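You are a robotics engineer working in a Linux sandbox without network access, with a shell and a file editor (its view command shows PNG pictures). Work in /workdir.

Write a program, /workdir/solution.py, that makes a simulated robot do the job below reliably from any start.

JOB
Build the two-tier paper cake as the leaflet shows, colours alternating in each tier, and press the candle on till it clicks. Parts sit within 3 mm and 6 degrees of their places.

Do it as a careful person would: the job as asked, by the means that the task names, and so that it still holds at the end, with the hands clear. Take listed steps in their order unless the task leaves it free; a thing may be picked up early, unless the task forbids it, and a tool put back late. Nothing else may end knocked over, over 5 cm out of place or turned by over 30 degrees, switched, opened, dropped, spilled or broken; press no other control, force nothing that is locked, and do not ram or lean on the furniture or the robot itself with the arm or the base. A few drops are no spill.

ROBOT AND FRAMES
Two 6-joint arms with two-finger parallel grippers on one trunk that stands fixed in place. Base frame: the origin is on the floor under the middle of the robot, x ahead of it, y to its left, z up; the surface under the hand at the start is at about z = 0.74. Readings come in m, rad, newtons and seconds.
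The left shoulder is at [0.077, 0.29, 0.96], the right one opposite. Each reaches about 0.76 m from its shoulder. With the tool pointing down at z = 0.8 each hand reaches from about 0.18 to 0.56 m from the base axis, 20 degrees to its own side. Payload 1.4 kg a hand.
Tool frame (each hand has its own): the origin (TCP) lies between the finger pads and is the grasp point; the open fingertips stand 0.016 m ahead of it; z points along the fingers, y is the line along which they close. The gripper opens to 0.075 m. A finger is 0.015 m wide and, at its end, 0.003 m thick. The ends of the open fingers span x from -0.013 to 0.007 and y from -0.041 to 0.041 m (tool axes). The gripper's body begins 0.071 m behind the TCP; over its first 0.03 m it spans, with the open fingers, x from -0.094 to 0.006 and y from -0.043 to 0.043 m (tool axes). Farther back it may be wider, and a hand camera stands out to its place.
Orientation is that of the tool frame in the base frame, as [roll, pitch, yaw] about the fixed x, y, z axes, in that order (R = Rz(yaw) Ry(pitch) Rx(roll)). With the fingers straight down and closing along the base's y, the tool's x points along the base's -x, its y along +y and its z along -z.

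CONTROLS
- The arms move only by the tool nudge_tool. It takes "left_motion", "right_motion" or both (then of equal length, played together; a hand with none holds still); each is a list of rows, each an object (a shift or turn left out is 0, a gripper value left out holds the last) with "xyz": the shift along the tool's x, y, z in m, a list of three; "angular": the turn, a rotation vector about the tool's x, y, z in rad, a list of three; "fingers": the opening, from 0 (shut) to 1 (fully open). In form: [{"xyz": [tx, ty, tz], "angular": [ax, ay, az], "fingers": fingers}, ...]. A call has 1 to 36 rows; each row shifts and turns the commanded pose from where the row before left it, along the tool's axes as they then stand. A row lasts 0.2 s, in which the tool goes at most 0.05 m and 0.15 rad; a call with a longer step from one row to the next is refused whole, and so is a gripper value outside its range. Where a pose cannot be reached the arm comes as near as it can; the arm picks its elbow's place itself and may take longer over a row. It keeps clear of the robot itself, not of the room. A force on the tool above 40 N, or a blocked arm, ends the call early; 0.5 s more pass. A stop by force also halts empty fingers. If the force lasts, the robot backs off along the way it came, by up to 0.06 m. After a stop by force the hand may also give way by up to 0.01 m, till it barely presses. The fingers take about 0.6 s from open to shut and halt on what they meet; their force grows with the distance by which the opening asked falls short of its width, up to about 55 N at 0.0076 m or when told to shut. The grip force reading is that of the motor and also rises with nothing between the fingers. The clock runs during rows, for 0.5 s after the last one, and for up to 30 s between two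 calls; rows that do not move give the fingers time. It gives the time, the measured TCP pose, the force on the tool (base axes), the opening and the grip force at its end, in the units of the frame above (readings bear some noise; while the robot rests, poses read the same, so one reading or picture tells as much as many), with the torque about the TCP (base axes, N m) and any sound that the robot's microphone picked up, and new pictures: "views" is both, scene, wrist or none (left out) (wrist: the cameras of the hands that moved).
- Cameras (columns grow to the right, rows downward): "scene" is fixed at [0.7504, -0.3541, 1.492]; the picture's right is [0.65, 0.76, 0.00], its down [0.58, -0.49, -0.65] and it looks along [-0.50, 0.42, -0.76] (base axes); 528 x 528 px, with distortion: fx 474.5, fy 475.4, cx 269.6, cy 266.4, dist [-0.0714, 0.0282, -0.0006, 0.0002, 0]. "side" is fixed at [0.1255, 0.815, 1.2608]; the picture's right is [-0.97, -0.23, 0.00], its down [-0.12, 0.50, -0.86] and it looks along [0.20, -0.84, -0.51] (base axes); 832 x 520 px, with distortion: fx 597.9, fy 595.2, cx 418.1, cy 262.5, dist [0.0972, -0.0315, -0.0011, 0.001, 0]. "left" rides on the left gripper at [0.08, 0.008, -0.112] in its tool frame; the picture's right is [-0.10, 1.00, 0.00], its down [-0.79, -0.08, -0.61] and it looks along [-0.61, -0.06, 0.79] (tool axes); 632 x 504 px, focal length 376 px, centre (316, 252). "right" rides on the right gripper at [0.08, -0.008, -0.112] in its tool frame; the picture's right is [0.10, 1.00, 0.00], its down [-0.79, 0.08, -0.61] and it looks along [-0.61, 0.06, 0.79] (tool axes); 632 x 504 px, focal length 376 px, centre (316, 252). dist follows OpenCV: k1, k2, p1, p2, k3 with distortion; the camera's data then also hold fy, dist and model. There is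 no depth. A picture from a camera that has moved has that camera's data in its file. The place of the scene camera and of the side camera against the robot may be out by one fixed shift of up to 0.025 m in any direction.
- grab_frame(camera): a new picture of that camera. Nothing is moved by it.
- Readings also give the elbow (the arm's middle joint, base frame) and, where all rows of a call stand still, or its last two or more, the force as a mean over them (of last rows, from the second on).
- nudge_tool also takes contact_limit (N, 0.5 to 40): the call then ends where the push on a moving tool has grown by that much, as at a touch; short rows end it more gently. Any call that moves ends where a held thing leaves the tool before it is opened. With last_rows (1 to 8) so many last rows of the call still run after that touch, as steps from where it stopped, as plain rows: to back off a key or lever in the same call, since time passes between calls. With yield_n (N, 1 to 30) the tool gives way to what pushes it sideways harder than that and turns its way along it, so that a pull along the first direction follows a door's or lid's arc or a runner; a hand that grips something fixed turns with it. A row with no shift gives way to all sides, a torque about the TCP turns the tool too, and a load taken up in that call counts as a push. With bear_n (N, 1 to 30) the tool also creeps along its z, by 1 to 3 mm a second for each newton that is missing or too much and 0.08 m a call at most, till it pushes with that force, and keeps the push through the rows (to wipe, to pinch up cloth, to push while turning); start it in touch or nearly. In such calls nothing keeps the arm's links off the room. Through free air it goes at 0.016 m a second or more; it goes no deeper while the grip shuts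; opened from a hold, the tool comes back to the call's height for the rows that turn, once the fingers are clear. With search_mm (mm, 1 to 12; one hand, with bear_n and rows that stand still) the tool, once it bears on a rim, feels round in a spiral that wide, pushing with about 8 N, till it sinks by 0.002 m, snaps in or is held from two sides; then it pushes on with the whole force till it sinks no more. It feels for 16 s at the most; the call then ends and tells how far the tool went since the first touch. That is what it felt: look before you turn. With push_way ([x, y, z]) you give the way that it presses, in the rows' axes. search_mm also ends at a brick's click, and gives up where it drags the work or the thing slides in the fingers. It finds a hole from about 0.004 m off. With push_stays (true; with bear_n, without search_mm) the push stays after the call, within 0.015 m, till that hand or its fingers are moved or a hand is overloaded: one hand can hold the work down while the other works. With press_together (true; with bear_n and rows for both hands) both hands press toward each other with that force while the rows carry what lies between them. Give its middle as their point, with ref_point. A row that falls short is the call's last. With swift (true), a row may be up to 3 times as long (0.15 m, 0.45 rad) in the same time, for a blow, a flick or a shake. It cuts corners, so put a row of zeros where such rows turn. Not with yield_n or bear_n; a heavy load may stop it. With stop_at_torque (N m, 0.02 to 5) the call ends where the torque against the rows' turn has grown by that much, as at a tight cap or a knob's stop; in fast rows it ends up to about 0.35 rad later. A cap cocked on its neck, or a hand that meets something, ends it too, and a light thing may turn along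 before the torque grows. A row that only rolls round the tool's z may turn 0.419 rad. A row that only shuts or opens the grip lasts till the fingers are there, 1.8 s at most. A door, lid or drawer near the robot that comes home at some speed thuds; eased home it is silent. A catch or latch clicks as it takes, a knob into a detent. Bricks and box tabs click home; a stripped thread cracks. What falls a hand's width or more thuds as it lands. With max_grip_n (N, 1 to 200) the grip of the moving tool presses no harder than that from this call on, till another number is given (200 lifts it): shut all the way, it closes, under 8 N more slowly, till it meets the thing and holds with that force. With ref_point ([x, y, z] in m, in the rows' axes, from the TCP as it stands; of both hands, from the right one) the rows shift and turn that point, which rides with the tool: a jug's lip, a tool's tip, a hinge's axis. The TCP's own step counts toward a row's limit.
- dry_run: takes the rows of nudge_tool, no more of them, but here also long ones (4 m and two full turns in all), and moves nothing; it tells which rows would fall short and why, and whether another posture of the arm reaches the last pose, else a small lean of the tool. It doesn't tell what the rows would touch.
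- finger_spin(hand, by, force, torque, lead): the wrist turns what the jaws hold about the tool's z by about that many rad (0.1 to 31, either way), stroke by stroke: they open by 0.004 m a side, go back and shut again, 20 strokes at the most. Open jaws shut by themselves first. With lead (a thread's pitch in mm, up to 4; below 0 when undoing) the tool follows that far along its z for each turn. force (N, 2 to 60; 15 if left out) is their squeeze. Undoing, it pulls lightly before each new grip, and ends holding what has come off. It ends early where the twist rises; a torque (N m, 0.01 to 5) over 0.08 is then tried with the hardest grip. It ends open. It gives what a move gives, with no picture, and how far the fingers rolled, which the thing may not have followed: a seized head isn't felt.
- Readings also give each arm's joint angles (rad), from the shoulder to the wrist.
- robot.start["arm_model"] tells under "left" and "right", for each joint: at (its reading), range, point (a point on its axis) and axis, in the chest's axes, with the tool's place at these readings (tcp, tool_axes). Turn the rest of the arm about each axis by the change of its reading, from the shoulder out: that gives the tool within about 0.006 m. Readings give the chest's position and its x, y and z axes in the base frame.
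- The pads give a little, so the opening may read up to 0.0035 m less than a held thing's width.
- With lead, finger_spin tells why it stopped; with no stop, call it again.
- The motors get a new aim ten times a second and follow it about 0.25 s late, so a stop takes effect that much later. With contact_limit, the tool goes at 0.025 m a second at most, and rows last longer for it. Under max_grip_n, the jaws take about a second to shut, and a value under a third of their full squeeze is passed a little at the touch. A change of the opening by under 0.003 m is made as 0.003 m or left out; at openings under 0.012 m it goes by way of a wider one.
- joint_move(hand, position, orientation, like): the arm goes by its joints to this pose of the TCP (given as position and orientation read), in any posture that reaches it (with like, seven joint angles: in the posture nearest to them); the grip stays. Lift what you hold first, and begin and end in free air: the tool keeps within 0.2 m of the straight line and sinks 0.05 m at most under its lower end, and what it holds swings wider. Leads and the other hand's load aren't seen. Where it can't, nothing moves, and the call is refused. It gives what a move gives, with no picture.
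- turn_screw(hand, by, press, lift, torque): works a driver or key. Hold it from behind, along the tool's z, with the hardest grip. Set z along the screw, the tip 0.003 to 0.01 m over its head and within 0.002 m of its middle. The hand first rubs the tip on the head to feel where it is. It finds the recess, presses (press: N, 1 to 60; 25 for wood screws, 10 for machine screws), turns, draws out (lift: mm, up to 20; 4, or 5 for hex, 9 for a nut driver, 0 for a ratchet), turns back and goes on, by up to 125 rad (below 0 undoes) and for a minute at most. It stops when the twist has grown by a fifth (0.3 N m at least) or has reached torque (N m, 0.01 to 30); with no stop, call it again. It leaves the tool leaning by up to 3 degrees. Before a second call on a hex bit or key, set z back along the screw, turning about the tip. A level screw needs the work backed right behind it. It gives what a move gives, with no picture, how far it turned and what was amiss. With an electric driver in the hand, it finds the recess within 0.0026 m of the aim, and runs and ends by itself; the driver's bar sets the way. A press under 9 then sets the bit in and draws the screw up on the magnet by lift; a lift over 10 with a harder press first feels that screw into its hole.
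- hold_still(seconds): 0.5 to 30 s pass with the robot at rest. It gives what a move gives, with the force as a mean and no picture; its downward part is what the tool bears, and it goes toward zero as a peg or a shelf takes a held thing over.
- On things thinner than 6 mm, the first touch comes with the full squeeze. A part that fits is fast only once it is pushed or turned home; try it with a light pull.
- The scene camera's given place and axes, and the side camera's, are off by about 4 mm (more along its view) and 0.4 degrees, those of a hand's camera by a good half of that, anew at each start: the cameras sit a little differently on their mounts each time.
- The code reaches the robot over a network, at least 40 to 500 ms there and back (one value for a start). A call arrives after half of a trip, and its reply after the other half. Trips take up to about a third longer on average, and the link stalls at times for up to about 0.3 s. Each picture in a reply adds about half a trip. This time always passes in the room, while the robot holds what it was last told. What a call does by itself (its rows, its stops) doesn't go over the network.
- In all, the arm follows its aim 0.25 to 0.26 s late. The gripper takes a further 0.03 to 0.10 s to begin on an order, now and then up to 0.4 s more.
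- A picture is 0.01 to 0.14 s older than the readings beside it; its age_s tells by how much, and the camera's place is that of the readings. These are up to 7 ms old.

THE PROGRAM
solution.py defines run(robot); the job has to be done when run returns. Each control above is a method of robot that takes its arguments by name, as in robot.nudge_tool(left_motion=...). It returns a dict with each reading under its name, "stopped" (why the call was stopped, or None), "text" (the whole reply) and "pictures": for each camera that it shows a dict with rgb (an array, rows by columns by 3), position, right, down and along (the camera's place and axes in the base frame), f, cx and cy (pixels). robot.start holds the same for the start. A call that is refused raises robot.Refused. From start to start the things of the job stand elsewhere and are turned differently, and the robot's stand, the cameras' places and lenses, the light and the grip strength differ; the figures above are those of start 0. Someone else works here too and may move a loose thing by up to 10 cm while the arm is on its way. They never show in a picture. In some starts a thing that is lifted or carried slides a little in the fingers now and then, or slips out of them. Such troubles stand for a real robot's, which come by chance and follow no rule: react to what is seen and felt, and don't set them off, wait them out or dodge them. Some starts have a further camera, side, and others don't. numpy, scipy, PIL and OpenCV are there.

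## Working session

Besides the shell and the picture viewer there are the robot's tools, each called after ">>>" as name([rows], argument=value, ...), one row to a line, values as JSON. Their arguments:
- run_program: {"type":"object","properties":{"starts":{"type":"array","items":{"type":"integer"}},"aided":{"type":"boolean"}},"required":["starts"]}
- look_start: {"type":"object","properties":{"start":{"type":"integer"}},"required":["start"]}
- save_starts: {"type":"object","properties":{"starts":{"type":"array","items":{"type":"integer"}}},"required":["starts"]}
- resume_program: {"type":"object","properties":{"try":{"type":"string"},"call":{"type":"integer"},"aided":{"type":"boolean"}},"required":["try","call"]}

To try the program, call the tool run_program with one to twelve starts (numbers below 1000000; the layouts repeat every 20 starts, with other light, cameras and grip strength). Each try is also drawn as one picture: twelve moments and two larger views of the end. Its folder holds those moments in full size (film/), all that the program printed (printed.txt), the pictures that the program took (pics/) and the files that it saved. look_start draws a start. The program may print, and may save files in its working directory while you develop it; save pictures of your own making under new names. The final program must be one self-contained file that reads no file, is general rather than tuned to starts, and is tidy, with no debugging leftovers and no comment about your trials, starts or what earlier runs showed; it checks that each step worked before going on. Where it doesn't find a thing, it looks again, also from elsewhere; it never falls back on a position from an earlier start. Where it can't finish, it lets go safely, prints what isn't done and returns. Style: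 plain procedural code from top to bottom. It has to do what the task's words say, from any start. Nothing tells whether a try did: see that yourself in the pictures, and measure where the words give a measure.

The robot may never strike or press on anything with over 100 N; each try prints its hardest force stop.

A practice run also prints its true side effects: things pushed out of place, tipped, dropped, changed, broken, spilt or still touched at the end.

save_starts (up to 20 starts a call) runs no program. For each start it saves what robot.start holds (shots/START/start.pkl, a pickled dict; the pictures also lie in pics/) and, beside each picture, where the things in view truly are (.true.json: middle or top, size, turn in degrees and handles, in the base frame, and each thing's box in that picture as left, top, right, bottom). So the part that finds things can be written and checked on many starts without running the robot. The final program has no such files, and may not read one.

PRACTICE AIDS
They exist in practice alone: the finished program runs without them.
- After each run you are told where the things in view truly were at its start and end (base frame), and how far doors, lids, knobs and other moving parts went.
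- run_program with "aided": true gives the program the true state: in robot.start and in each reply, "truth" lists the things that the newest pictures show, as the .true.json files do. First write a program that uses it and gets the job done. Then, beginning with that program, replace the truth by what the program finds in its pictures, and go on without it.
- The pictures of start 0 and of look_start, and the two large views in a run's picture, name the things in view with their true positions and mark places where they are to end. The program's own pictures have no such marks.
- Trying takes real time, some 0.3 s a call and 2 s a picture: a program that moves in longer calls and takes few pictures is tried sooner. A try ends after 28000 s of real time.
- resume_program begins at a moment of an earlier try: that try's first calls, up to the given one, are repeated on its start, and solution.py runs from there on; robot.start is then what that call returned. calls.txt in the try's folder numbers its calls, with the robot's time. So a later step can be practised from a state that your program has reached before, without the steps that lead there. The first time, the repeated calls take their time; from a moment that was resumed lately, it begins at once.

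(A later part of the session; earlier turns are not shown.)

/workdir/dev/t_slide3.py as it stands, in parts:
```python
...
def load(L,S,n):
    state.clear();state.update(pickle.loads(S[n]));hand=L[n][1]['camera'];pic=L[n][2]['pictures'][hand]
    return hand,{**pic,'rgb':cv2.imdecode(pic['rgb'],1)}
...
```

```bash
cd /workdir; cat src/p7*.py; cat dev/wrap.py dev/mk.sh dev/ed.py
```

```text
# ---------------------------------------------------------------- the cake

SEATS = {"pink": (0, 90, 180, 270), "brown": (45, 135, 225, 315), "board": (0,),
         "yellow": (30, 150, 270), "white": (90, 210, 330), "candle": (0,)}
DOWEL_TOP = 117.5


def only(kind):
    return state["parts"][KIT.index(kind)]


def seated(kinds=SEATS):
    return [part for part in state["parts"] if part["kind"] in kinds and part["seat"] is not None]


def cake():
    return [only("drum")] + seated()


def base_of(kind):
    return only("drum" if kind in LARGE + ("board",) else "board")


def phase_of(tier, seat=None):
    """How a tier is turned, going by the wedges beside a seat or else by all of its wedges."""
    mates = [part for part in seated(tier) if part["seat"] != seat]
    beside = [part for part in mates if seat is not None and abs(wrapped((part["seat"] - seat) * DEGREE)) < 1.1]
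    if not mates:
        return state["phase"] if tier == LARGE else phase_of(LARGE)
    spans = [carried(part["pose"], 1.2 * MODELS[part["kind"]]["middle"]) - base_of(tier[0])["pose"][:3, 3]
             for part in beside or mates]
    angles = [np.arctan2(span[1], span[0]) - part["seat"] * DEGREE for span, part in zip(spans, beside or mates)]
    return np.angle(np.exp(1j * np.array(angles)).sum())


def seat_pose(kind, seat, whole_tier=False):
    """Where a part belongs."""
    base = base_of(kind)
    model = MODELS[base["kind"]]
    if MODELS[kind]["round"]:
        height = carried(base["pose"], model["hub"] * UP)[2]
        return frame(np.r_[carried(only("drum")["pose"], DOWEL_TOP * UP)[:2], height])
    tier, outward = (LARGE, 0.9) if kind in LARGE else (SMALL, -0.2)
    angle = phase_of(tier, None if whole_tier else seat) + seat * DEGREE
    return frame(carried(base["pose"], model["floor"] * UP), angle * UP) @ frame((outward, 0, 0))


def offset_of(part, goal):
    """How far a part's middle lies from where goal has it, in the axes of goal, and how far it is turned."""
    model, pose = MODELS[part["kind"]], inv(goal) @ pose_of(part)
    turn = tilt(pose) if model["round"] else norm(rotation_vector(pose))
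    return carried(pose, model["middle"]) - model["middle"], turn


def shake_cake(shift):
    """Allow that a touch has shifted the drum with all that is on it, and turned the board."""
    loosen_level(cake(), shift, shift / 100)
    if seated(SMALL):
        loosen_level(seated(("board",) + SMALL), 0.1 * shift, shift / 25)


def floor_height(kind):
    """How high a part of this kind stands when it is on the cake."""
    drum, board = MODELS["drum"], MODELS["board"]
    above_board = board["floor"] if kind in SMALL else board["hub"] if kind == "candle" else 0
    return TRAY_HEIGHT + (drum["floor"] if kind in LARGE else drum["hub"] + above_board)


def attach(hand, part, pose):
    """Note that the fingers have closed on a part that had this pose in the tool frame."""
    model = MODELS[part["kind"]]
    part.update(hand=hand, seat=None, looks=None)
    put(part, shifted(pose, (0, -carried(pose, model["grip"] + 6 * UP)[1], 0)))
    loosen([part], pads_of(part), (0.5, 0.25, 0.5, 0.008, 0.008, 0.02))


def detach(part, height):
    """Note that a part has been let go, to stand level at this height."""
    pose, middle = pose_of(part), MODELS[part["kind"]]["middle"]
    part["hand"] = None
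    put(part, frame(np.r_[carried(pose, middle)[:2], height + middle[2]], heading(pose) * UP) @ frame(-middle))
    loosen_level([part], 1.0, 0.03)
    if part["kind"] in ("board", "candle") and part["seat"] is not None:
        tie_to_dowel(part)


def tie_to_dowel(part):
    """A part that is threaded on the dowel shares the drum's axis."""
    drum = only("drum")
    put(part, frame(np.r_[drum["pose"][:2, 3], floor_height(part["kind"])]))
    link = np.eye(SIZE)
    link[part["columns"], drum["columns"]] = adjoint(inv(centre_of(part)) @ centre_of(drum))
    state["spread"] = link @ state["spread"] @ link.T
    loosen_level([part], 0.25, 0)


# ---------------------------------------------------------------- finding

MIDDLE = [(410, 80), (540, 80), (280, 80)]
SURVEY = [(330, 270), (470, 270), (330, -150), (470, -150), (600, -120), (600, 270),
          (260, 400), (430, 450), (260, -330), (430, -350)]


def look_at(place, distance=350.0, hand=None, twist=0.0):
    """Look down on a place of the table, with the nearer hand if none is named."""
    hand = hand or ("left" if place[1] > -20 else "right")
    arm, target = state[hand], np.r_[place[:2], TRAY_HEIGHT]
    out = target - arm["points"][0]
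    for lean in np.arange(-0.1, 0.8, 0.1):
        tool = tool_pose(NONE, 0.6 * np.arctan2(out[1], out[0]) + twist, lean)
        tool = shifted(tool, target - carried(tool, arm["mount"][:3, 3] + distance * np.array([-0.34, 0, 0.94])))
        tool[0, 3] = max(tool[0, 3], 250)
        joints, short = joints_for(arm, tool)
        if joints[2] > 0.56 and joint_room(arm, joints) > 0.06:
            use(hand)
            travel(hand, tool, None if held_by(hand) else FULL_GAP)
            return look(hand)
    return None


def link_arms():
    """Show the drum to each hand from two sides: it has no look-alike, so it ties their views together."""
    drum = only("drum")
    for hand in HANDS[::-1]:
        views = 0
        for place, twist in zip(MIDDLE + SURVEY, 8 * [0.4, -0.4]):
            look_at(place if drum["doubt"] else middle_of(drum), 330, hand, twist)
            views += (drum["match"] or 0) > GOOD_MATCH
            if views == 2:
                break
        else:
            return False
    state["linked"] = True
    return True


def search(parts):
    """Look from one place after another until all of these parts are found."""
    places = [middle_of(part) for part in parts if part["doubt"] and part["pose"] is not None] + MIDDLE[:1] + SURVEY + MIDDLE
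    for distance in (350, 260):
        for place in places:
            if not any(part["doubt"] for part in parts):
                return True
            look_at(place, distance)
    return not any(part["doubt"] for part in parts)


# ---------------------------------------------------------------- handling

def let_go(hand, height):
    """Open the fingers, rise, and see where the part stands."""
    part = held_by(hand)
    detach(part, height)
    set_fingers(hand, MODELS[part["kind"]]["width"] + 14)
    glide(hand, shifted(tool_now(hand), (65 if part["kind"] == "candle" else 45) * UP), 10)
    look(hand)


def pick_up(way):
    """Take a part by its grip and lift it. False if it is not where it was, or is not gripped well."""
    hand, part = way["hand"], way["part"]
    model = MODELS[part["kind"]]
    grasp, just_above = grasp_of(model, way["spin"], way["lean"]), model["bulk"][:, 2].max() - model["grip"][2] + 6
    travel(hand, hover_of(part["pose"] @ grasp, max(50, just_above + 15)), model["width"] + OPEN_BY)
    loosen_level([part], 1.5, 0.03)
    for step, height in enumerate((just_above, 0, None)):
        look(hand)
        shift, turn = offset_of(part, way["source"])
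        if part["doubt"] or (step == 0 and part["match"] is None) or norm(shift) > 12 or turn > 0.25:
            return False
        if height is not None:
            glide(hand, shifted(part["pose"] @ grasp, height * UP), 6)
    settle(hand, part["pose"] @ grasp, NONE, 1.2, 1.3)
    pose = inv(tool_now(hand)) @ part["pose"]
    if norm((pose @ grasp)[:3, 3]) > 4.5:
        return False
    set_fingers(hand, 0, max_grip_n=10)
    if abs(gap_now(hand) - model["width"]) > 3.5:
        loosen_level([part], 4, 0.1)
        return False
    attach(hand, part, pose)
    look(hand)
    glide(hand, shifted(tool_now(hand), 20 * UP), 6)
    return True


def back_off(way):
    """After a carry that came to nothing: let go, rise, and count it against that grasp."""
    hand, part = way["hand"], way["part"]
    if part["hand"]:
        detach(part, TRAY_HEIGHT)
        part["doubt"] = True
    set_fingers(hand, MODELS[part["kind"]]["width"] + OPEN_BY)
    glide(hand, shifted(tool_now(hand), 50 * UP), 10)
    look(hand)
    part["failed"][hand] += 0.5 * (1 + np.cos(SPINS - way["spin"]))


def tool_for(part, pose):
    """The tool's pose that gives the held part this pose, and the point of the tool at the part's foot."""
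    return pose @ inv(part["pose"]), carried(part["pose"], MODELS[part["kind"]]["middle"] * (1, 1, 0))


def bring(hand, pose, step=8.0, free=True):
    glide(hand, tool_for(held_by(hand), pose)[0], step, free=free)


def hold_at(hand, pose, level, upward):
    return settle(hand, *tool_for(held_by(hand), pose), level, upward)


def set_down(hand, rest):
    """Stand the held part at a free place."""
    travel(hand, tool_for(held_by(hand), shifted(rest, 60 * UP))[0])
    look(hand)
    bring(hand, shifted(rest, 10 * UP))
    look(hand)
    bring(hand, shifted(rest, -UP), 3, False)
    let_go(hand, rest[2, 3])


def approach(hand, goal):
    """Carry the held part to a place over the cake. False if the cake is not where it was."""
    travel(hand, tool_for(held_by(hand), goal)[0])
    before = middle_of(only("drum"))
    shake_cake(1.0)
    look(hand)
    return not only("drum")["doubt"] and norm(middle_of(only("drum")) - before) < 15


def seat_wedge(way):
    """Lower a wedge beside its seat, slide it in toward the hub over the rim, and set it down."""
    hand, part, kind = way["hand"], way["part"], way["part"]["kind"]
    model, base = MODELS[kind], MODELS[base_of(kind)["kind"]]
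    over_rim = base["rim"] - base["floor"] + 3.5

    def goal(outward, upward):
        return seat_pose(kind, way["seat"]) @ frame((outward, 0, upward))

    if not approach(hand, goal(model["aside"], model["rise"])):
        return False
    bring(hand, goal(model["aside"], model["height"] + 6))
    look(hand)
    hold_at(hand, goal(model["aside"], model["height"] + 6), 1.5, 3)
    bring(hand, goal(model["aside"] - 2, over_rim + 8), 6)
    for inward in (0.3, 1.3, 2.3, 3.5):
        bring(hand, goal(-inward, over_rim), 2.5, False)
        shake_cake(0.5)
        look(hand)
        hold_at(hand, goal(-inward, over_rim), 0.8, 2)
        bring(hand, goal(-inward, -1.5), 3, False)
        shake_cake(0.5)
        for mate in seated(LARGE if kind in LARGE else SMALL):
            loosen_level([mate], 0.6, 0.01)
        look(hand)
        if carried(inv(goal(0, 0)) @ pose_of(part), model["middle"] * (2, 1, 0))[2] < 3:
            if norm(offset_of(part, goal(0, 0))[0][:2]) > 0.9:
                hold_at(hand, goal(0, 0), 0.5, 2)
            part["seat"] = way["seat"]
            let_go(hand, floor_height(kind))
            return True
    bring(hand, goal(model["aside"], model["rise"]), 5, False)
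    return False


def thread(way):
    """Bring the hole of the held part over the dowel and lower it until the dowel is in."""
    hand, part = way["hand"], way["part"]

    def goal(height, aside=NONE):
        tip = carried(only("drum")["pose"], DOWEL_TOP * UP)
        return frame(tip + height * UP + aside, heading(way["goal"]) * UP)

    if not approach(hand, goal(MODELS[part["kind"]]["hover"])):
        return None
    for aside in np.vstack([NONE, NONE, 1.5 * spokes(4), 2.8 * spokes(7)]):
        bring(hand, goal(3, aside), 4)
        for _ in range(3):
            look(hand)
            if norm((inv(goal(3, aside)) @ pose_of(part))[:2, 3]) < 0.5:
                break
            hold_at(hand, goal(3, aside), 0.4, 1.5)
        bring(hand, goal(-9, aside), 2, False)
        shake_cake(0.3)
        look(hand)
        if offset_of(part, goal(0))[0][2] < -2.5:
            return goal
    bring(hand, goal(20), 4)
    return None


def seat_board(way):
    """Thread the board on the dowel and let it down onto the lower tier."""
    hand, part = way["hand"], way["part"]
    goal = thread(way)
    if goal is None:
        return False
    for depth, slack in ((1, 3), (6, 3), (14, 5)):
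        bring(hand, goal(MODELS["drum"]["hub"] - DOWEL_TOP - depth), 4, False)
        shake_cake(1.0)
        look(hand)
        if pose_of(part)[2, 3] < floor_height("board") + slack:
            part["seat"] = 0
            let_go(hand, floor_height("board"))
            return True
    bring(hand, goal(20), 4, False)
    return False


def seat_candle(way):
    """Set the candle on the dowel and press harder step by step until it clicks."""
    hand, part = way["hand"], way["part"]
    goal = thread(way)
    if goal is None:
        return False
    set_fingers(hand, 0, max_grip_n=200)
    tool, foot = tool_for(part, goal(floor_height("candle") - TRAY_HEIGHT - DOWEL_TOP))
    for force in range(4, 40, 4):
        if state["clicked"] or not press(hand, tool, foot, [force - 2] + 4 * [force]):
            break
    press(hand, tool, foot, np.linspace(force, 0, 6))
    look(hand)
    if not state["clicked"] and pose_of(part)[2, 3] > floor_height("candle") + 1.5:
        bring(hand, goal(20), 4, False)
        return False
    part["seat"] = 0
    let_go(hand, floor_height("candle"))
    return True


def carry(way):
    """Do one planned carry; a part that finds no seat goes back to where it came from."""
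    hand, part = way["hand"], way["part"]
    use(hand)
    try:
        if not pick_up(way):
            back_off(way)
        elif way["seat"] is None:
            set_down(hand, way["goal"])
        elif not {"board": seat_board, "candle": seat_candle}.get(part["kind"], seat_wedge)(way):
            set_down(hand, way["source"])
    except RuntimeError as trouble:
        print(trouble)
        back_off(way)


def misfits():
    """The parts on the cake that do not sit as they should."""
    offsets = [(part, *offset_of(part, seat_pose(part["kind"], part["seat"], True))) for part in seated()]
    return [part for part, shift, turn in offsets if norm(shift) > 2.8 or turn > 5.5 * DEGREE]


def on_cake(part):
    return norm((middle_of(part) - middle_of(only("drum")))[:2]) < MODELS["drum"]["size"]


def inspect(tier):
    """Look over a tier, and give up the seats of wedges that do not sit right."""
    for part in seated(tier):
        loosen_level([part], 0.7, 0.015)
    look_at(middle_of(only("drum")), 290)
    for part in misfits():
        if part["kind"] in tier and part["seatings"] < 2:
            part["seatings"] += 1
            part["seat"] = None
            return


def build():
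    """Seat the parts in the leaflet's order. Give the reason if that can't go on."""
    if not (link_arms() and search(state["parts"])):
        return "not all parts were found"
    turns = [np.exp(4j * heading(part["pose"])) for part in known_parts() if part["kind"] in LARGE]
    state["phase"] = np.angle(np.median(np.real(turns)) + 1j * np.median(np.imag(turns))) / 4
    for _ in range(45):
        kind = next((kind for kind in SEATS if len(seated([kind])) < len(SEATS[kind])), None)
        if kind is None:
            return None
        parts = [part for part in state["parts"] if part["kind"] == kind and part["seat"] is None]
        seats = [seat for seat in SEATS[kind] if seat not in [part["seat"] for part in seated([kind])]]
        if not search(parts + [only("drum")]):
            return f"a {kind} part or the drum was not found"
        way = plan([part for part in parts if on_cake(part)] or parts, seats)
        if way is None:
            return f"no hand can carry the {kind} part"
        carry(way)
        misfits()
        for tier in (LARGE, SMALL):
            if kind in tier and len(seated(tier)) == 2 * len(SEATS[kind]):
                inspect(tier)
    return "too many carries failed"


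def run(robot):
    state.update(robot=robot, working=None, linked=False, clicked=False)
    start_filter(robot.start)
    for hand in HANDS:
        study(hand, robot.start["pictures"][hand])
    for hand in HANDS:
        anchor(hand)
    for hand in HANDS:
        park(hand)
    trouble = build()
    if not trouble:
        look_at(middle_of(only("drum")), 320)
        misfits()
    use(None)
    print(trouble or "done")


# ---- development wrapper
import pickle,time,json,glob,sys,os,traceback
exec(open('/workdir/dev/show.py').read())
np.set_printoptions(precision=2,suppress=True,linewidth=200)
LOG=[];TRACE=open('trace.txt','w')
def P(*a,loud=False):
    t='%4d %6.1f '%(state['robot'].n,state['reply'].get('time_s',0))+' '.join(map(str,a));print(t,file=TRACE,flush=True)
    if loud: print(t[:160])
class Spy:
    def __init__(s,robot): s.r=robot;s.start=robot.start;s.Refused=robot.Refused;s.n=0;s.states={};LOG.append(('start',{},s.pack(robot.start)))
    def pack(s,r): return {**r,'pictures':{k:{**p,'rgb':cv2.imencode('.png',p['rgb'])[1]} for k,p in (r.get('pictures') or {}).items()}}
    def __getattr__(s,name):
        def call(**kw):
            r=getattr(s.r,name)(**kw);s.n+=1;LOG.append((name,kw,s.pack(r)))
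            extra=[l for l in r['text'].split('\n') if l and not l.startswith(('left_','right_','time_s','chest','left joints','right joints'))]
            if name=='dry_run':
                if 'short' in r['text']: P('dry',r['text'][-150:].replace('\n',' '))
            elif (extra and name!='grab_frame') or r.get('stopped'): P('!!',name,r.get('stopped'),extra)
            return r
        return call
def plain(): return pickle.dumps({k:v for k,v in state.items() if k!='robot'})
_study=study
def study(hand,picture):
    n=state['robot'].n;state['robot'].states[n]=plain()
    v=_study(hand,picture)
    cv2.imwrite('v%04d.jpg'%n,draw(v,picture['rgb']),[1,85]);held=held_by(hand)
    P('look',hand,matches(),'' if not held else 'held %s %s'%(held['pose'][:3,3].round(1),np.degrees(rotation_vector(held['pose'])).round(1)))
    return v
def miss_of(hand,goal,point=NONE):
    t=tool_now(hand);return np.r_[carried(t,point)-carried(goal,point),np.degrees(rotation_vector(t@inv(goal)))].round(1)
def idx(part): return [q is part for q in state['parts']].index(True)
_glide=glide
def glide(hand,goal,*a,**k):
    ok=_glide(hand,goal,*a,**k);P('glide z%.0f'%goal[2,3],miss_of(hand,goal),'F',state['reply'][hand+'_wrist_force'],'gap %.1f'%gap_now(hand));return ok
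_travel=travel
def travel(hand,goal,*a,**k):
    ok=_travel(hand,goal,*a,**k);P('travel',hand,goal[:3,3].round(0),miss_of(hand,goal),'q',joints_now(hand));return ok
_settle=settle
def settle(hand,goal,point=NONE,*a,**k):
    n=state['robot'].n;ok=_settle(hand,goal,point,*a,**k);P('settle',ok,state['robot'].n-n,miss_of(hand,goal,point));return ok
_plan=plan
def plan(*a):
    state['robot'].states['plan%d'%state['robot'].n]=plain()
    t=time.process_time();w=_plan(*a)
    P('PLAN',None if not w else '%s %s#%d seat %s lean %.0f spin %.0f cost %.2f'%(w['hand'],w['part']['kind'],idx(w['part']),w['seat'],w['lean']/DEGREE,w['spin']/DEGREE,w['cost']),'cpu %.1f'%(time.process_time()-t));return w
_pick_up=pick_up
def pick_up(way):
    ok=_pick_up(way);P('PICK',ok,'gap %.1f'%gap_now(way['hand']),state['reply'][way['hand']+'_grasp_force']);return ok
_misfits=misfits
def misfits():
    o=[(idx(p),*offset_of(p,seat_pose(p['kind'],p['seat'],True))) for p in seated()];m=_misfits()
    P('SEATED',' '.join('%d:%.1f/%.1f'%(i,norm(s),t/DEGREE) for i,s,t in o),'misfits',[idx(p) for p in m]);return m
_run=run
def run(robot):
    spy=Spy(robot);t=time.process_time()
    try: _run(spy)
    except Exception: P(traceback.format_exc());print(traceback.format_exc()[-300:])
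    print('calls',spy.n,'cpu %.0f'%(time.process_time()-t));spy.states['end']=plain()
    pickle.dump(LOG,open('log.pkl','wb'));pickle.dump(spy.states,open('states.pkl','wb'))
#!/bin/bash
# mk.sh [extra file]: development build of solution.py
cd /workdir; cat src/p*.py $1 dev/wrap.py > solution.py; python3 -m py_compile solution.py
def sub(f,a,b,n=1):
    import glob
    f=glob.glob('/workdir/src/p%d*.py'%f)[0] if isinstance(f,int) else f
    s=open(f).read();assert s.count(a)>=1,(f,a);open(f,'w').write(s.replace(a,b) if n==0 else s.replace(a,b,n))
def fun(f,name,new):
    "replace a whole top-level function"
    import glob,re
    f=glob.glob('/workdir/src/p%d*.py'%f)[0];s=open(f).read();i=s.index('def %s('%name);m=re.search(r'\n\n\n(?=\S)',s[i:]);j=i+m.start() if m else len(s.rstrip())
    open(f,'w').write(s[:i]+new.strip('\n')+s[j:] if new else s[:i]+s[j+3:])
```

```bash
cd /workdir; cat dev/lib.py dev/ev.py | head -120; ls shots | head -50 | tr '\n' ' '; python3 - <<'E'
import json,glob,numpy as np
for s in range(20):
    f=glob.glob(f'shots/{s}/**/*scene*.true.json',recursive=True)
    if not f: continue
    d=json.load(open(f[0]))
    if s==0: print(str(d)[:600])
E
```

```text
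import pickle,time,json,glob,sys,os
exec(compile(''.join(open(f).read() for f in sorted(glob.glob('/workdir/src/p*.py'))),'/workdir/tmp/all.py','exec'))
open('/workdir/tmp/all.py','w').write(''.join(open(f).read() for f in sorted(glob.glob('/workdir/src/p*.py'))))
exec(open('/workdir/dev/show.py').read())
# ev.py runs... : summary of aided runs
import pickle,sys,re,numpy as np,glob
def wrap(a,p=360): return (a+p/2)%p-p/2
def judge(T):
    D=[t for t in T if 'drum' in t['name']];out='';ph=[]
    if not D: return 'no drum'
    for nm,n,r,z in (('large',8,49.5,784),('small',6,31.7,824)):
        W=[t for t in T if t['name'].startswith(nm) and 'wedge' in t['name']];c=np.array(D[0]['centre'][:2])*1e3
        on=[t for t in W if np.hypot(*(np.array(t['centre'][:2])*1e3-c))<70]
        if not on: out+=' %s none'%nm;continue
        p=np.array([t['centre'] for t in on])*1e3-[*c,z];a=np.degrees(np.arctan2(p[:,1],p[:,0]));second=np.array([('brown' in t['name'] or 'white' in t['name']) for t in on])
        b=a-second*360/n;f=np.degrees(np.angle(np.exp(1j*np.radians(b)*n/2).sum()))/(n/2);s=a-wrap(b-f,720/n);ph.append(f)
        e=np.linalg.norm(p-np.c_[r*np.cos(np.radians(s)),r*np.sin(np.radians(s)),0*s],axis=1);y=wrap(np.array([t['yaw'] for t in on])-s)
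        out+=' %s %d/%d max %.1fmm %.1fdeg tilt %d'%(nm,len(on),n,e.max(),abs(y).max(),max(t['tilt'] for t in on))
    if len(ph)==2: out+=' phase %.1f'%wrap(ph[1]-ph[0],30)
    return out
if __name__=='__main__':
  for d in sum((sorted(glob.glob('/workdir/runs/%s*'%a)) for a in sys.argv[1:]),[]):
    tr=open(d+'/trace.txt').read();L=pickle.load(open(d+'/log.pkl','rb'));T=[r['truth'] for n,_,r in L if n=='grab_frame' and r.get('truth')]
    print(d.split('/')[-1],judge(T[-1]) if T else '','| plans',tr.count('PLAN'),'relay',tr.count('seat None'),'nopick',re.findall(r'(\d+) +\S+ PICK False',tr),'slip',re.findall(r'(\d+) +\S+ !!.*left the tool',tr),'stop',re.findall(r'(\d+) +\S+ !! \S+ stopped.*(?:blocked|force)',tr),'reach',re.findall(r'(\d+) +\S+ !!.*out of reach',tr),'heard',re.findall(r'(\d+) +\S+ !!.*heard: ([^\']*)',tr),re.findall(r'misfits.*',tr)[-1:],open(d+'/printed.txt').read().split('\n')[-3:-1])
0 1 10 11 12 13 14 15 16 17 18 19 2 20 23 24 28 29 3 30 31 32 36 37 38 4 40 43 44 48 49 5 50 51 56 58 6 7 8 9 {'time_s': 0.0, 'things': [{'name': 'gold cake drum', 'centre': [0.27, 0.071, 0.804], 'size': [0.194, 0.194, 0.118], 'yaw': 4.0, 'tilt': 0, 'foot_top_z': [0.745, 0.863], 'box': [233, 224, 326, 302]}, {'name': 'large pink cake wedge', 'centre': [0.211, 0.233, 0.772], 'size': [0.073, 0.065, 0.054], 'yaw': 1.0, 'tilt': 0, 'foot_top_z': [0.745, 0.799], 'box': [303, 194, 336, 229]}, {'name': 'large brown cake wedge', 'centre': [0.213, 0.313, 0.772], 'size': [0.073, 0.065, 0.054], 'yaw': -179.0, 'tilt': 0, 'foot_top_z': [0.745, 0.799], 'box': [322, 185, 356, 210]}, {'name': 'large pink cake wedge', 
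```

```bash
cd /workdir; python3 - <<'E'
import json,glob,numpy as np
for s in range(20):
    T={}
    for f in glob.glob(f'shots/{s}/**/*.true.json',recursive=True):
        for t in json.load(open(f))['things']: T[(t['name'],tuple(t['centre']))]=t
    P=np.array([t['centre'] for t in T.values() if 'wedge' in t['name'] or 'board' in t['name']])*1e3
    d=[t['centre'] for t in T.values() if 'drum' in t['name']][0]
    others=sorted({(t['name'][:14],round(t['centre'][0]*1e3),round(t['centre'][1]*1e3)) for t in T.values() if not any(k in t['name'] for k in('wedge','board','drum'))})
    print(s,len(P),'drum',np.round(np.array(d[:2])*1e3),'x',P[:,0].min(),P[:,0].max(),'y',P[:,1].min(),P[:,1].max(),others[:3])
E
```

```text
0 15 drum [270.  71.] x 208.0 409.0 y -267.0 395.0 []
1 15 drum [437. 167.] x 312.0 531.0 y -308.0 502.0 []
2 15 drum [493.  75.] x 359.0 581.0 y -256.0 407.0 []
3 15 drum [384. 113.] x 252.0 454.0 y -224.0 440.0 []
4 15 drum [338.  89.] x 194.0 434.0 y -239.0 424.0 []
5 15 drum [383. 175.] x 291.0 500.0 y -158.0 506.0 []
6 15 drum [441. 109.] x 365.0 573.0 y -254.0 441.0 []
7 15 drum [440.  98.] x 316.0 522.0 y -209.0 452.0 []
8 15 drum [310. 136.] x 212.0 427.0 y -222.0 461.0 []
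9 15 drum [438. -29.] x 308.0 510.0 y -365.0 298.0 []
10 15 drum [385.  97.] x 261.0 465.0 y -236.0 425.0 []
11 15 drum [326.  60.] x 193.0 396.0 y -277.0 387.0 []
12 15 drum [447.  93.] x 325.0 526.0 y -245.0 421.0 []
13 15 drum [550. 110.] x 427.0 657.0 y -222.0 438.0 []
14 15 drum [505.  76.] x 381.0 586.0 y -256.0 405.0 []
15 15 drum [493.  63.] x 367.0 575.0 y -270.0 392.0 []
16 15 drum [391. 130.] x 270.0 469.0 y -203.0 458.0 []
17 15 drum [400. 119.] x 266.0 487.0 y -211.0 451.0 []
18 15 drum [388.  93.] x 255.0 457.0 y -244.0 420.0 []
19 15 drum [512.  69.] x 415.0 638.0 y -261.0 401.0 []
```

```bash
cd /workdir; python3 - <<'E'
import json,glob,numpy as np
T={}
for f in glob.glob(f'shots/1/**/*.true.json',recursive=True):
    for t in json.load(open(f))['things']: T[(t['name'],tuple(t['centre']))]=t
for k in T: print(k)
E
grep -h leant runs/018_start105/trace.txt | head -3 | cut -c1-300; cat dev/show.py dev/z.py dev/m.py
```

```text
('gold cake drum', (0.437, 0.167, 0.804))
('large pink cake wedge', (0.33, 0.342, 0.772))
('large brown cake wedge', (0.335, 0.422, 0.772))
('large pink cake wedge', (0.43, 0.419, 0.772))
('large brown cake wedge', (0.335, 0.502, 0.772))
('large pink cake wedge', (0.436, 0.499, 0.772))
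('large brown cake wedge', (0.431, 0.339, 0.772))
('large pink cake wedge', (0.526, 0.336, 0.772))
('large brown cake wedge', (0.531, 0.416, 0.772))
('small tier board', (0.502, -0.157, 0.778))
('small yellow cake wedge', (0.317, 0.002, 0.768))
('small white cake wedge', (0.314, -0.078, 0.768))
('small yellow cake wedge', (0.387, 0.0, 0.768))
('small white cake wedge', (0.312, -0.158, 0.768))
('small yellow cake wedge', (0.382, -0.161, 0.768))
('small white cake wedge', (0.37, -0.308, 0.763))
   6    6.0 !! nudge_tool None ['the right forearm leant on something, up to 15 N']
   8   11.7 !! nudge_tool None ['the right forearm leant on something, up to 15 N']
  14   23.3 !! nudge_tool None ['the right forearm leant on something, up to 14 N']
np.set_printoptions(precision=2,suppress=True,linewidth=170)
def draw(view,rgb,k=2):
    im=cv2.resize(rgb[:,:,::-1],None,fx=k,fy=k,interpolation=cv2.INTER_CUBIC);aim(view)
    fingers=[{"kind":kind,"hand":view['hand'],"pose":frame((0,side*view["gap"]/2,0))} for kind,side in(("finger+",1),("finger-",-1))]
    for p in known_parts()+fingers:
        if p['hand'] not in(None,view['hand']): continue
        px=outline(view,p)[1]
        for u in px: cv2.circle(im,tuple(int(v) for v in np.rint(((u+.5)*k-.5)*16)),int(8*k+2),(0,0,255) if p.get('doubt') else (0,255,0),-1,cv2.LINE_AA,4)
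        if len(px) and p.get('match') is not None: cv2.putText(im,'%d:%.2f'%([q is p for q in state['parts']].index(True),p['match']),tuple(int(v) for v in px.mean(0)*k),0,.3*k,(255,0,0),k)
    return im
def truth_list(things):
    B=[]
    for t in things:
        n=t['name'].split();R=rotation(np.radians(t['yaw'])*UP);c=np.array(t['centre'])*1e3;c[2]=t['foot_top_z'][0]*1e3
        if 'wedge' in n: B.append((n[1],frame(c-R@[48.5 if n[0]=='large' else 32,0,0],R),t['tilt']))
        elif 'drum' in n or 'board' in n: B.append(('drum' if 'drum' in n else 'board',frame(c),t['tilt']))
    return B
def truth_start(s):
    T={}
    for f in glob.glob(f'/workdir/shots/{s}/pics/*.true.json'):
        for t in json.load(open(f))['things']: T[(t['name'],tuple(t['centre']))]=t
    return truth_list([T[k] for k in sorted(T)])
def compare(B):
    "rigid fit of the estimate to the truth; residuals"
    pr=[]
    for i,p in enumerate(state['parts']):
        if p['pose'] is None or p['hand']: continue
        m=MODELS[p['kind']]['middle'];c=[(norm(carried(T,m)-middle_of(p)),j) for j,(k,T,_) in enumerate(B) if k==p['kind']]
        if c: pr.append((i,p,B[min(c)[1]][1],min(c)[0]))
    if len(pr)<2: return pr,None,None
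    a=np.array([middle_of(p) for _,p,_,_ in pr]);b=np.array([carried(T,MODELS[p['kind']]['middle']) for _,p,T,_ in pr])
    a0,b0=a-a.mean(0),b-b.mean(0);th=np.arctan2((a0[:,0]*b0[:,1]-a0[:,1]*b0[:,0]).sum(),(a0[:,:2]*b0[:,:2]).sum())
    r=a0@rotation(th*UP).T-b0
    e=np.array([np.r_[rr,0 if MODELS[p['kind']]['round'] else np.degrees(wrapped(heading(p['pose'])+th-heading(T))),np.degrees(tilt(p['pose']))] for rr,(_,p,T,_) in zip(r,pr)])
    return pr,e,np.r_[a.mean(0)-b.mean(0),np.degrees(th)]
def matches(): return ' '.join(('%d:%.2f%s'%(i,p['match'],'?'*int(p['doubt']))) for i,p in enumerate(state['parts']) if p['match'] is not None)
# z.py run:n:part[:pre] ... zoom on a part with the outline before (pre) or after the look
exec(open('/workdir/dev/lib.py').read())
ims=[];C={}
for a in sys.argv[1:]:
    r,n,i,*pre=a.split(':');n=int(n);i=int(i)
    if r not in C: C[r]=pickle.load(open(f'/workdir/runs/{r}/log.pkl','rb')),pickle.load(open(f'/workdir/runs/{r}/states.pkl','rb'))
    L,S=C[r];state.clear();state.update(pickle.loads(S[n]));hand=L[n][1]['camera'];pic=L[n][2]['pictures'][hand];pic={**pic,'rgb':cv2.imdecode(pic['rgb'],1)}
    v=make_view(hand,pic) if pre else study(hand,pic)
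    p=state['parts'][i];px=project(v,carried(pose_of(p),MODELS[p['kind']]['edges'][:,:3]));c=(px.max(0)+px.min(0))/2;h=max((px.max(0)-px.min(0)).max()/2+12,40);k=330/h
    M=np.array([[k,0,330-k*c[0]],[0,k,330-k*c[1]]]);im=cv2.warpAffine(np.ascontiguousarray(pic['rgb'][:,:,::-1]),M,(660,660),flags=cv2.INTER_CUBIC)
    im=(255*(im/255.)**.75).astype(np.uint8)
    for q in known_parts():
        if q['hand'] in(None,hand):
            _,px,_,col=outline(v,q)
            for u,cc in zip(px,col): cv2.circle(im,tuple(int(x) for x in np.rint((M@[*u,1])*16)),24,(0,255,0) if cc else (255,120,0),-1,cv2.LINE_AA,4)
    cv2.putText(im,a+' %.2f'%(p['match'] or 0),(5,20),0,.6,(0,0,255),2);ims.append(im)
while len(ims)%2: ims.append(ims[0]*0)
cv2.imwrite('/workdir/tmp/m.png',np.vstack([np.hstack(ims[i:i+2]) for i in range(0,len(ims),2)]))
import sys,cv2,numpy as np,glob
# m.py run n1 n2 ... : montage of overlays
r=sys.argv[1];ims=[]
for n in sys.argv[2:]:
    im=cv2.imread(f'/workdir/runs/{r}/v{int(n):04d}.jpg')[:800,130:1134]
    im=cv2.resize(im,None,fx=.66,fy=.66,interpolation=cv2.INTER_AREA);cv2.putText(im,n,(5,20),0,.7,(0,0,255),2);ims.append(im)
c=2 if len(ims)<5 else 3
while len(ims)%c: ims.append(ims[0]*0)
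cv2.imwrite('/workdir/tmp/m.png',np.vstack([np.hstack(ims[i:i+c]) for i in range(0,len(ims),c)]))
```

```bash
cd /workdir; ls shots/1/pics; ls runs | tr '\n' ' '; python3 - <<'E'
import json,glob,numpy as np
for s in sorted(glob.glob('shots/*')):
    T={}
    for f in glob.glob(f'{s}/**/*.true.json',recursive=True):
        for t in json.load(open(f))['things']: T[(t['name'],tuple(t['centre']))]=t
    o=[(t['name'],t['centre'],t['foot_top_z'],t['tilt']) for t in T.values() if abs(t['foot_top_z'][0]-.745)>.0015 or t['tilt']>1]
    if o or len(T)!=16: print(s,len(T),o)
E
```

```text
000_left.json
000_left.png
000_left.true.json
000_right.json
000_right.png
000_right.true.json
000_scene.json
000_scene.png
000_scene.true.json
000_side.json
000_side.png
000_side.true.json
002_start5 003_start10 004_start10 005_start4 007_start10 008_start10 009_start10 009_start4 010_start10 011_start10 012_start10 013_start10 014_start10 014_start4 015_start0 015_start1 015_start13 015_start19 015_start2 015_start3 016_start0 017_start0 017_start12 017_start13 017_start14 017_start16 017_start8 018_start100 018_start104 018_start105 018_start106 018_start107 018_start109 018_start111 018_start115 018_start117 018_start118 019_start105 shots/0 16 [('small tier board', [0.389, -0.231, 0.778], [0.753, 0.804], 0)]
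shots/1 16 [('small tier board', [0.502, -0.157, 0.778], [0.744, 0.812], 8), ('small white cake wedge', [0.37, -0.308, 0.763], [0.74, 0.786], 0)]
shots/10 16 [('small tier board', [0.432, -0.203, 0.778], [0.753, 0.804], 0)]
shots/11 16 [('small tier board', [0.387, -0.238, 0.778], [0.753, 0.804], 0)]
shots/12 16 [('small tier board', [0.519, -0.245, 0.777], [0.742, 0.811], 7)]
shots/13 16 [('small tier board', [0.622, -0.193, 0.778], [0.753, 0.804], 0)]
shots/14 16 [('small tier board', [0.552, -0.224, 0.778], [0.753, 0.804], 0)]
shots/15 16 [('small tier board', [0.559, -0.225, 0.778], [0.753, 0.804], 0)]
shots/16 16 [('small tier board', [0.44, -0.134, 0.778], [0.744, 0.811], 8)]
shots/17 16 [('small tier board', [0.465, -0.207, 0.778], [0.743, 0.813], 8)]
shots/18 16 [('small tier board', [0.449, -0.204, 0.778], [0.753, 0.804], 0)]
shots/19 16 [('small tier board', [0.587, -0.232, 0.778], [0.753, 0.804], 0)]
shots/2 16 [('small tier board', [0.557, -0.247, 0.778], [0.742, 0.814], 8)]
shots/20 16 [('small tier board', [0.389, -0.231, 0.778], [0.753, 0.804], 0)]
shots/23 16 [('small tier board', [0.443, -0.185, 0.778], [0.753, 0.804], 0)]
shots/24 16 [('small tier board', [0.387, -0.228, 0.778], [0.753, 0.804], 0)]
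shots/28 16 [('small tier board', [0.408, -0.174, 0.778], [0.753, 0.804], 0)]
shots/29 16 [('small tier board', [0.496, -0.327, 0.778], [0.753, 0.804], 0)]
shots/3 16 [('small tier board', [0.443, -0.185, 0.778], [0.753, 0.804], 0)]
shots/30 16 [('small tier board', [0.432, -0.203, 0.778], [0.753, 0.804], 0)]
shots/31 16 [('small tier board', [0.387, -0.238, 0.778], [0.753, 0.804], 0)]
shots/32 16 [('small tier board', [0.519, -0.245, 0.777], [0.742, 0.811], 7)]
shots/36 16 [('small tier board', [0.44, -0.134, 0.778], [0.744, 0.811], 8)]
shots/37 16 [('small tier board', [0.465, -0.207, 0.778], [0.743, 0.813], 8)]
shots/38 16 [('small tier board', [0.449, -0.204, 0.778], [0.753, 0.804], 0)]
shots/4 16 [('small tier board', [0.387, -0.228, 0.778], [0.753, 0.804], 0)]
shots/40 16 [('small tier board', [0.389, -0.231, 0.778], [0.753, 0.804], 0)]
shots/43 16 [('small tier board', [0.443, -0.185, 0.778], [0.753, 0.804], 0)]
shots/44 16 [('small tier board', [0.387, -0.228, 0.778], [0.753, 0.804], 0)]
shots/48 16 [('small tier board', [0.408, -0.174, 0.778], [0.753, 0.804], 0)]
shots/49 16 [('small tier board', [0.496, -0.327, 0.778], [0.753, 0.804], 0)]
shots/5 16 [('small tier board', [0.5, -0.133, 0.778], [0.753, 0.804], 0)]
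shots/50 16 [('small tier board', [0.431, -0.204, 0.778], [0.753, 0.804], 0)]
shots/51 16 [('small tier board', [0.387, -0.238, 0.778], [0.753, 0.804], 0)]
shots/56 16 [('small tier board', [0.44, -0.134, 0.778], [0.744, 0.811], 8)]
shots/58 16 [('small tier board', [0.449, -0.204, 0.778], [0.753, 0.804], 0)]
shots/6 16 [('small tier board', [0.537, -0.188, 0.778], [0.753, 0.804], 0)]
shots/7 16 [('small tier board', [0.487, -0.177, 0.778], [0.753, 0.804], 0)]
shots/8 16 [('small tier board', [0.408, -0.174, 0.778], [0.753, 0.804], 0)]
shots/9 16 [('small tier board', [0.496, -0.327, 0.778], [0.753, 0.804], 0)]
```

View /workdir/shots/1/pics/000_scene.png

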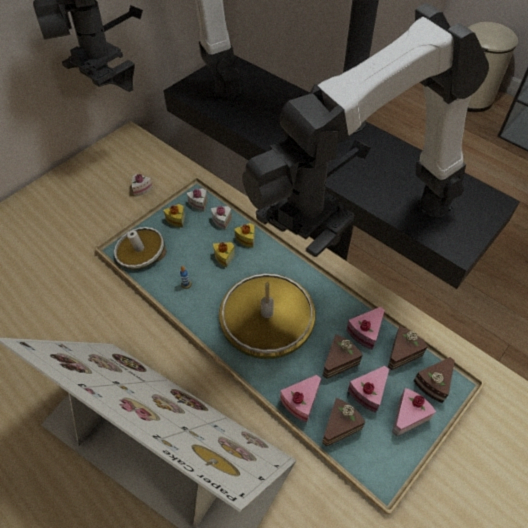

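```bash
cd /workdir; python3 dev/ev.py 015 | cut -c1-330; grep -n "PLAN.*white" -A8 runs/015_start1/trace.txt | cut -c1-170 | head -50
```

```text
015_start0  large 7/8 max 1.5mm 0.7deg tilt 0 small none | plans 10 relay 0 nopick [] slip ['57', '191'] stop [] reach [] heard [] ['misfits []'] ['no hand can carry the brown part', 'calls 221 cpu 55']
015_start1  large 8/8 max 1.8mm 1.2deg tilt 0 small 6/6 max 3.5mm 2.3deg tilt 0 phase 0.9 | plans 17 relay 0 nopick ['343'] slip [] stop [] reach [] heard [('530', 'snap')] ['misfits []'] ['done', 'calls 538 cpu 91']
015_start13  large 8/8 max 1.5mm 1.4deg tilt 0 small none | plans 10 relay 2 nopick ['252'] slip [] stop [] reach [] heard [] ['misfits []'] ['a board part or the drum was not found', 'calls 347 cpu 81']
015_start19  large 8/8 max 2.3mm 1.0deg tilt 0 small 6/6 max 3.2mm 1.1deg tilt 0 phase 2.1 | plans 18 relay 1 nopick ['195'] slip [] stop [] reach [] heard [('527', 'snap')] ['misfits []'] ['done', 'calls 536 cpu 99']
015_start2  large 8/8 max 1.5mm 1.0deg tilt 0 small 6/6 max 2.3mm 1.7deg tilt 0 phase 0.3 | plans 16 relay 0 nopick [] slip [] stop [] reach [] heard [('482', 'snap')] ['misfits []'] ['done', 'calls 491 cpu 77']
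015_start3  large 8/8 max 2.0mm 1.2deg tilt 0 small 6/6 max 1.7mm 1.0deg tilt 0 phase 0.2 | plans 17 relay 0 nopick ['105'] slip [] stop [] reach [] heard [('479', 'snap')] ['misfits []'] ['done', 'calls 487 cpu 83']
341: 379  793.3 PLAN left white#15 seat 90 lean 0 spin 0 cost 0.06 cpu 1.5
342- 380  802.3 travel left [320. -81. 845.] [ 0.1  2.6 -4.1  0.5  0.8 -0.2] q [0.9  0.98 0.94 1.23 1.53 0.74]
343- 381  802.3 look left 0:0.64 1:0.86 13:0.64 14:0.80 15:0.78 
344- 382  805.4 glide z813 [ 4.  -1.   3.1 -0.6 -0.4  0.1] F [0.2, 0.3, -0.4] gap 34.8
345- 383  805.4 look left 0:0.58 13:0.60 14:0.78 15:0.79 
346- 384  808.4 glide z795 [ 1.6 -1.   5.1 -0.6 -0.4 -0. ] F [-4.2, 3.9, 0.1] gap 34.8
347- 385  808.4 look left 14:0.78 15:0.76 
348- 388  814.0 settle True 3 [ 0.5 -0.1  0.7 -0.1  0.  -0. ]
349- 390  819.2 glide z818 [ 1.7 -1.8  1.9  0.1  0.1  0. ] F [2.7, -2.6, 0.6] gap 18.9
--
365: 410  855.6 PLAN left white#14 seat 330 lean 18 spin 315 cost 0.58 cpu 0.9
366- 411  865.1 travel left [ 316. -159.  847.] [ 1.1 -1.4 -0.7 -0.   0.4  0.4] q [1.07 0.97 0.91 0.94 1.65 0.35]
367- 412  865.1 look left 14:0.79 
368- 413  868.4 glide z814 [ 1.8 -2.4  6.1 -0.6 -0.3 -0.5] F [-2.8, 5.0, -1.0] gap 34.8
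369- 414  868.4 look left 14:0.75 
370- 415  871.4 glide z797 [ 2.  -3.   5.5 -0.8 -0.2 -0.2] F [-1.0, 3.4, -1.1] gap 34.8
371- 416  871.4 look left 14:0.72 
372- 423  883.4 settle False 7 [-1.5  0.8  1.9  0.1  1.  -0. ]
373- 425  888.9 glide z819 [ 0.4 -0.9  1.5  0.2  0.2 -0.1] F [2.0, -2.5, -0.3] gap 18.9
--
390: 446  931.5 PLAN right white#13 seat 210 lean 33 spin 210 cost 1.87 cpu 0.5
391- 447  940.1 travel right [ 372. -298.  845.] [-0.9 -0.7 -3.4  0.1  0.2  0.1] q [0.17 0.26 2.14 0.69 2.13 1.44]
392- 448  940.1 look right 13:0.75 
393- 449  943.4 glide z812 [ 0.5  0.2 -0.3  0.1 -0.3 -0. ] F [-0.5, 0.3, -0.4] gap 35.1
394- 450  943.4 look right 13:0.68 
395- 451  946.1 glide z795 [ 0.4 -1.3  0.6  0.  -0.1  0.1] F [-0.2, 0.3, 0.7] gap 35.1
396- 452  946.1 look right 13:0.66 
397- 452  946.1 settle True 0 [ 0.  -1.1  0.6 -0.  -0.1  0.3]
398- 454  952.0 glide z816 [-1.7 -0.1 -0.4  0.  -0.1  0.1] F [-1.9, -0.1, 0.5] gap 18.9
```

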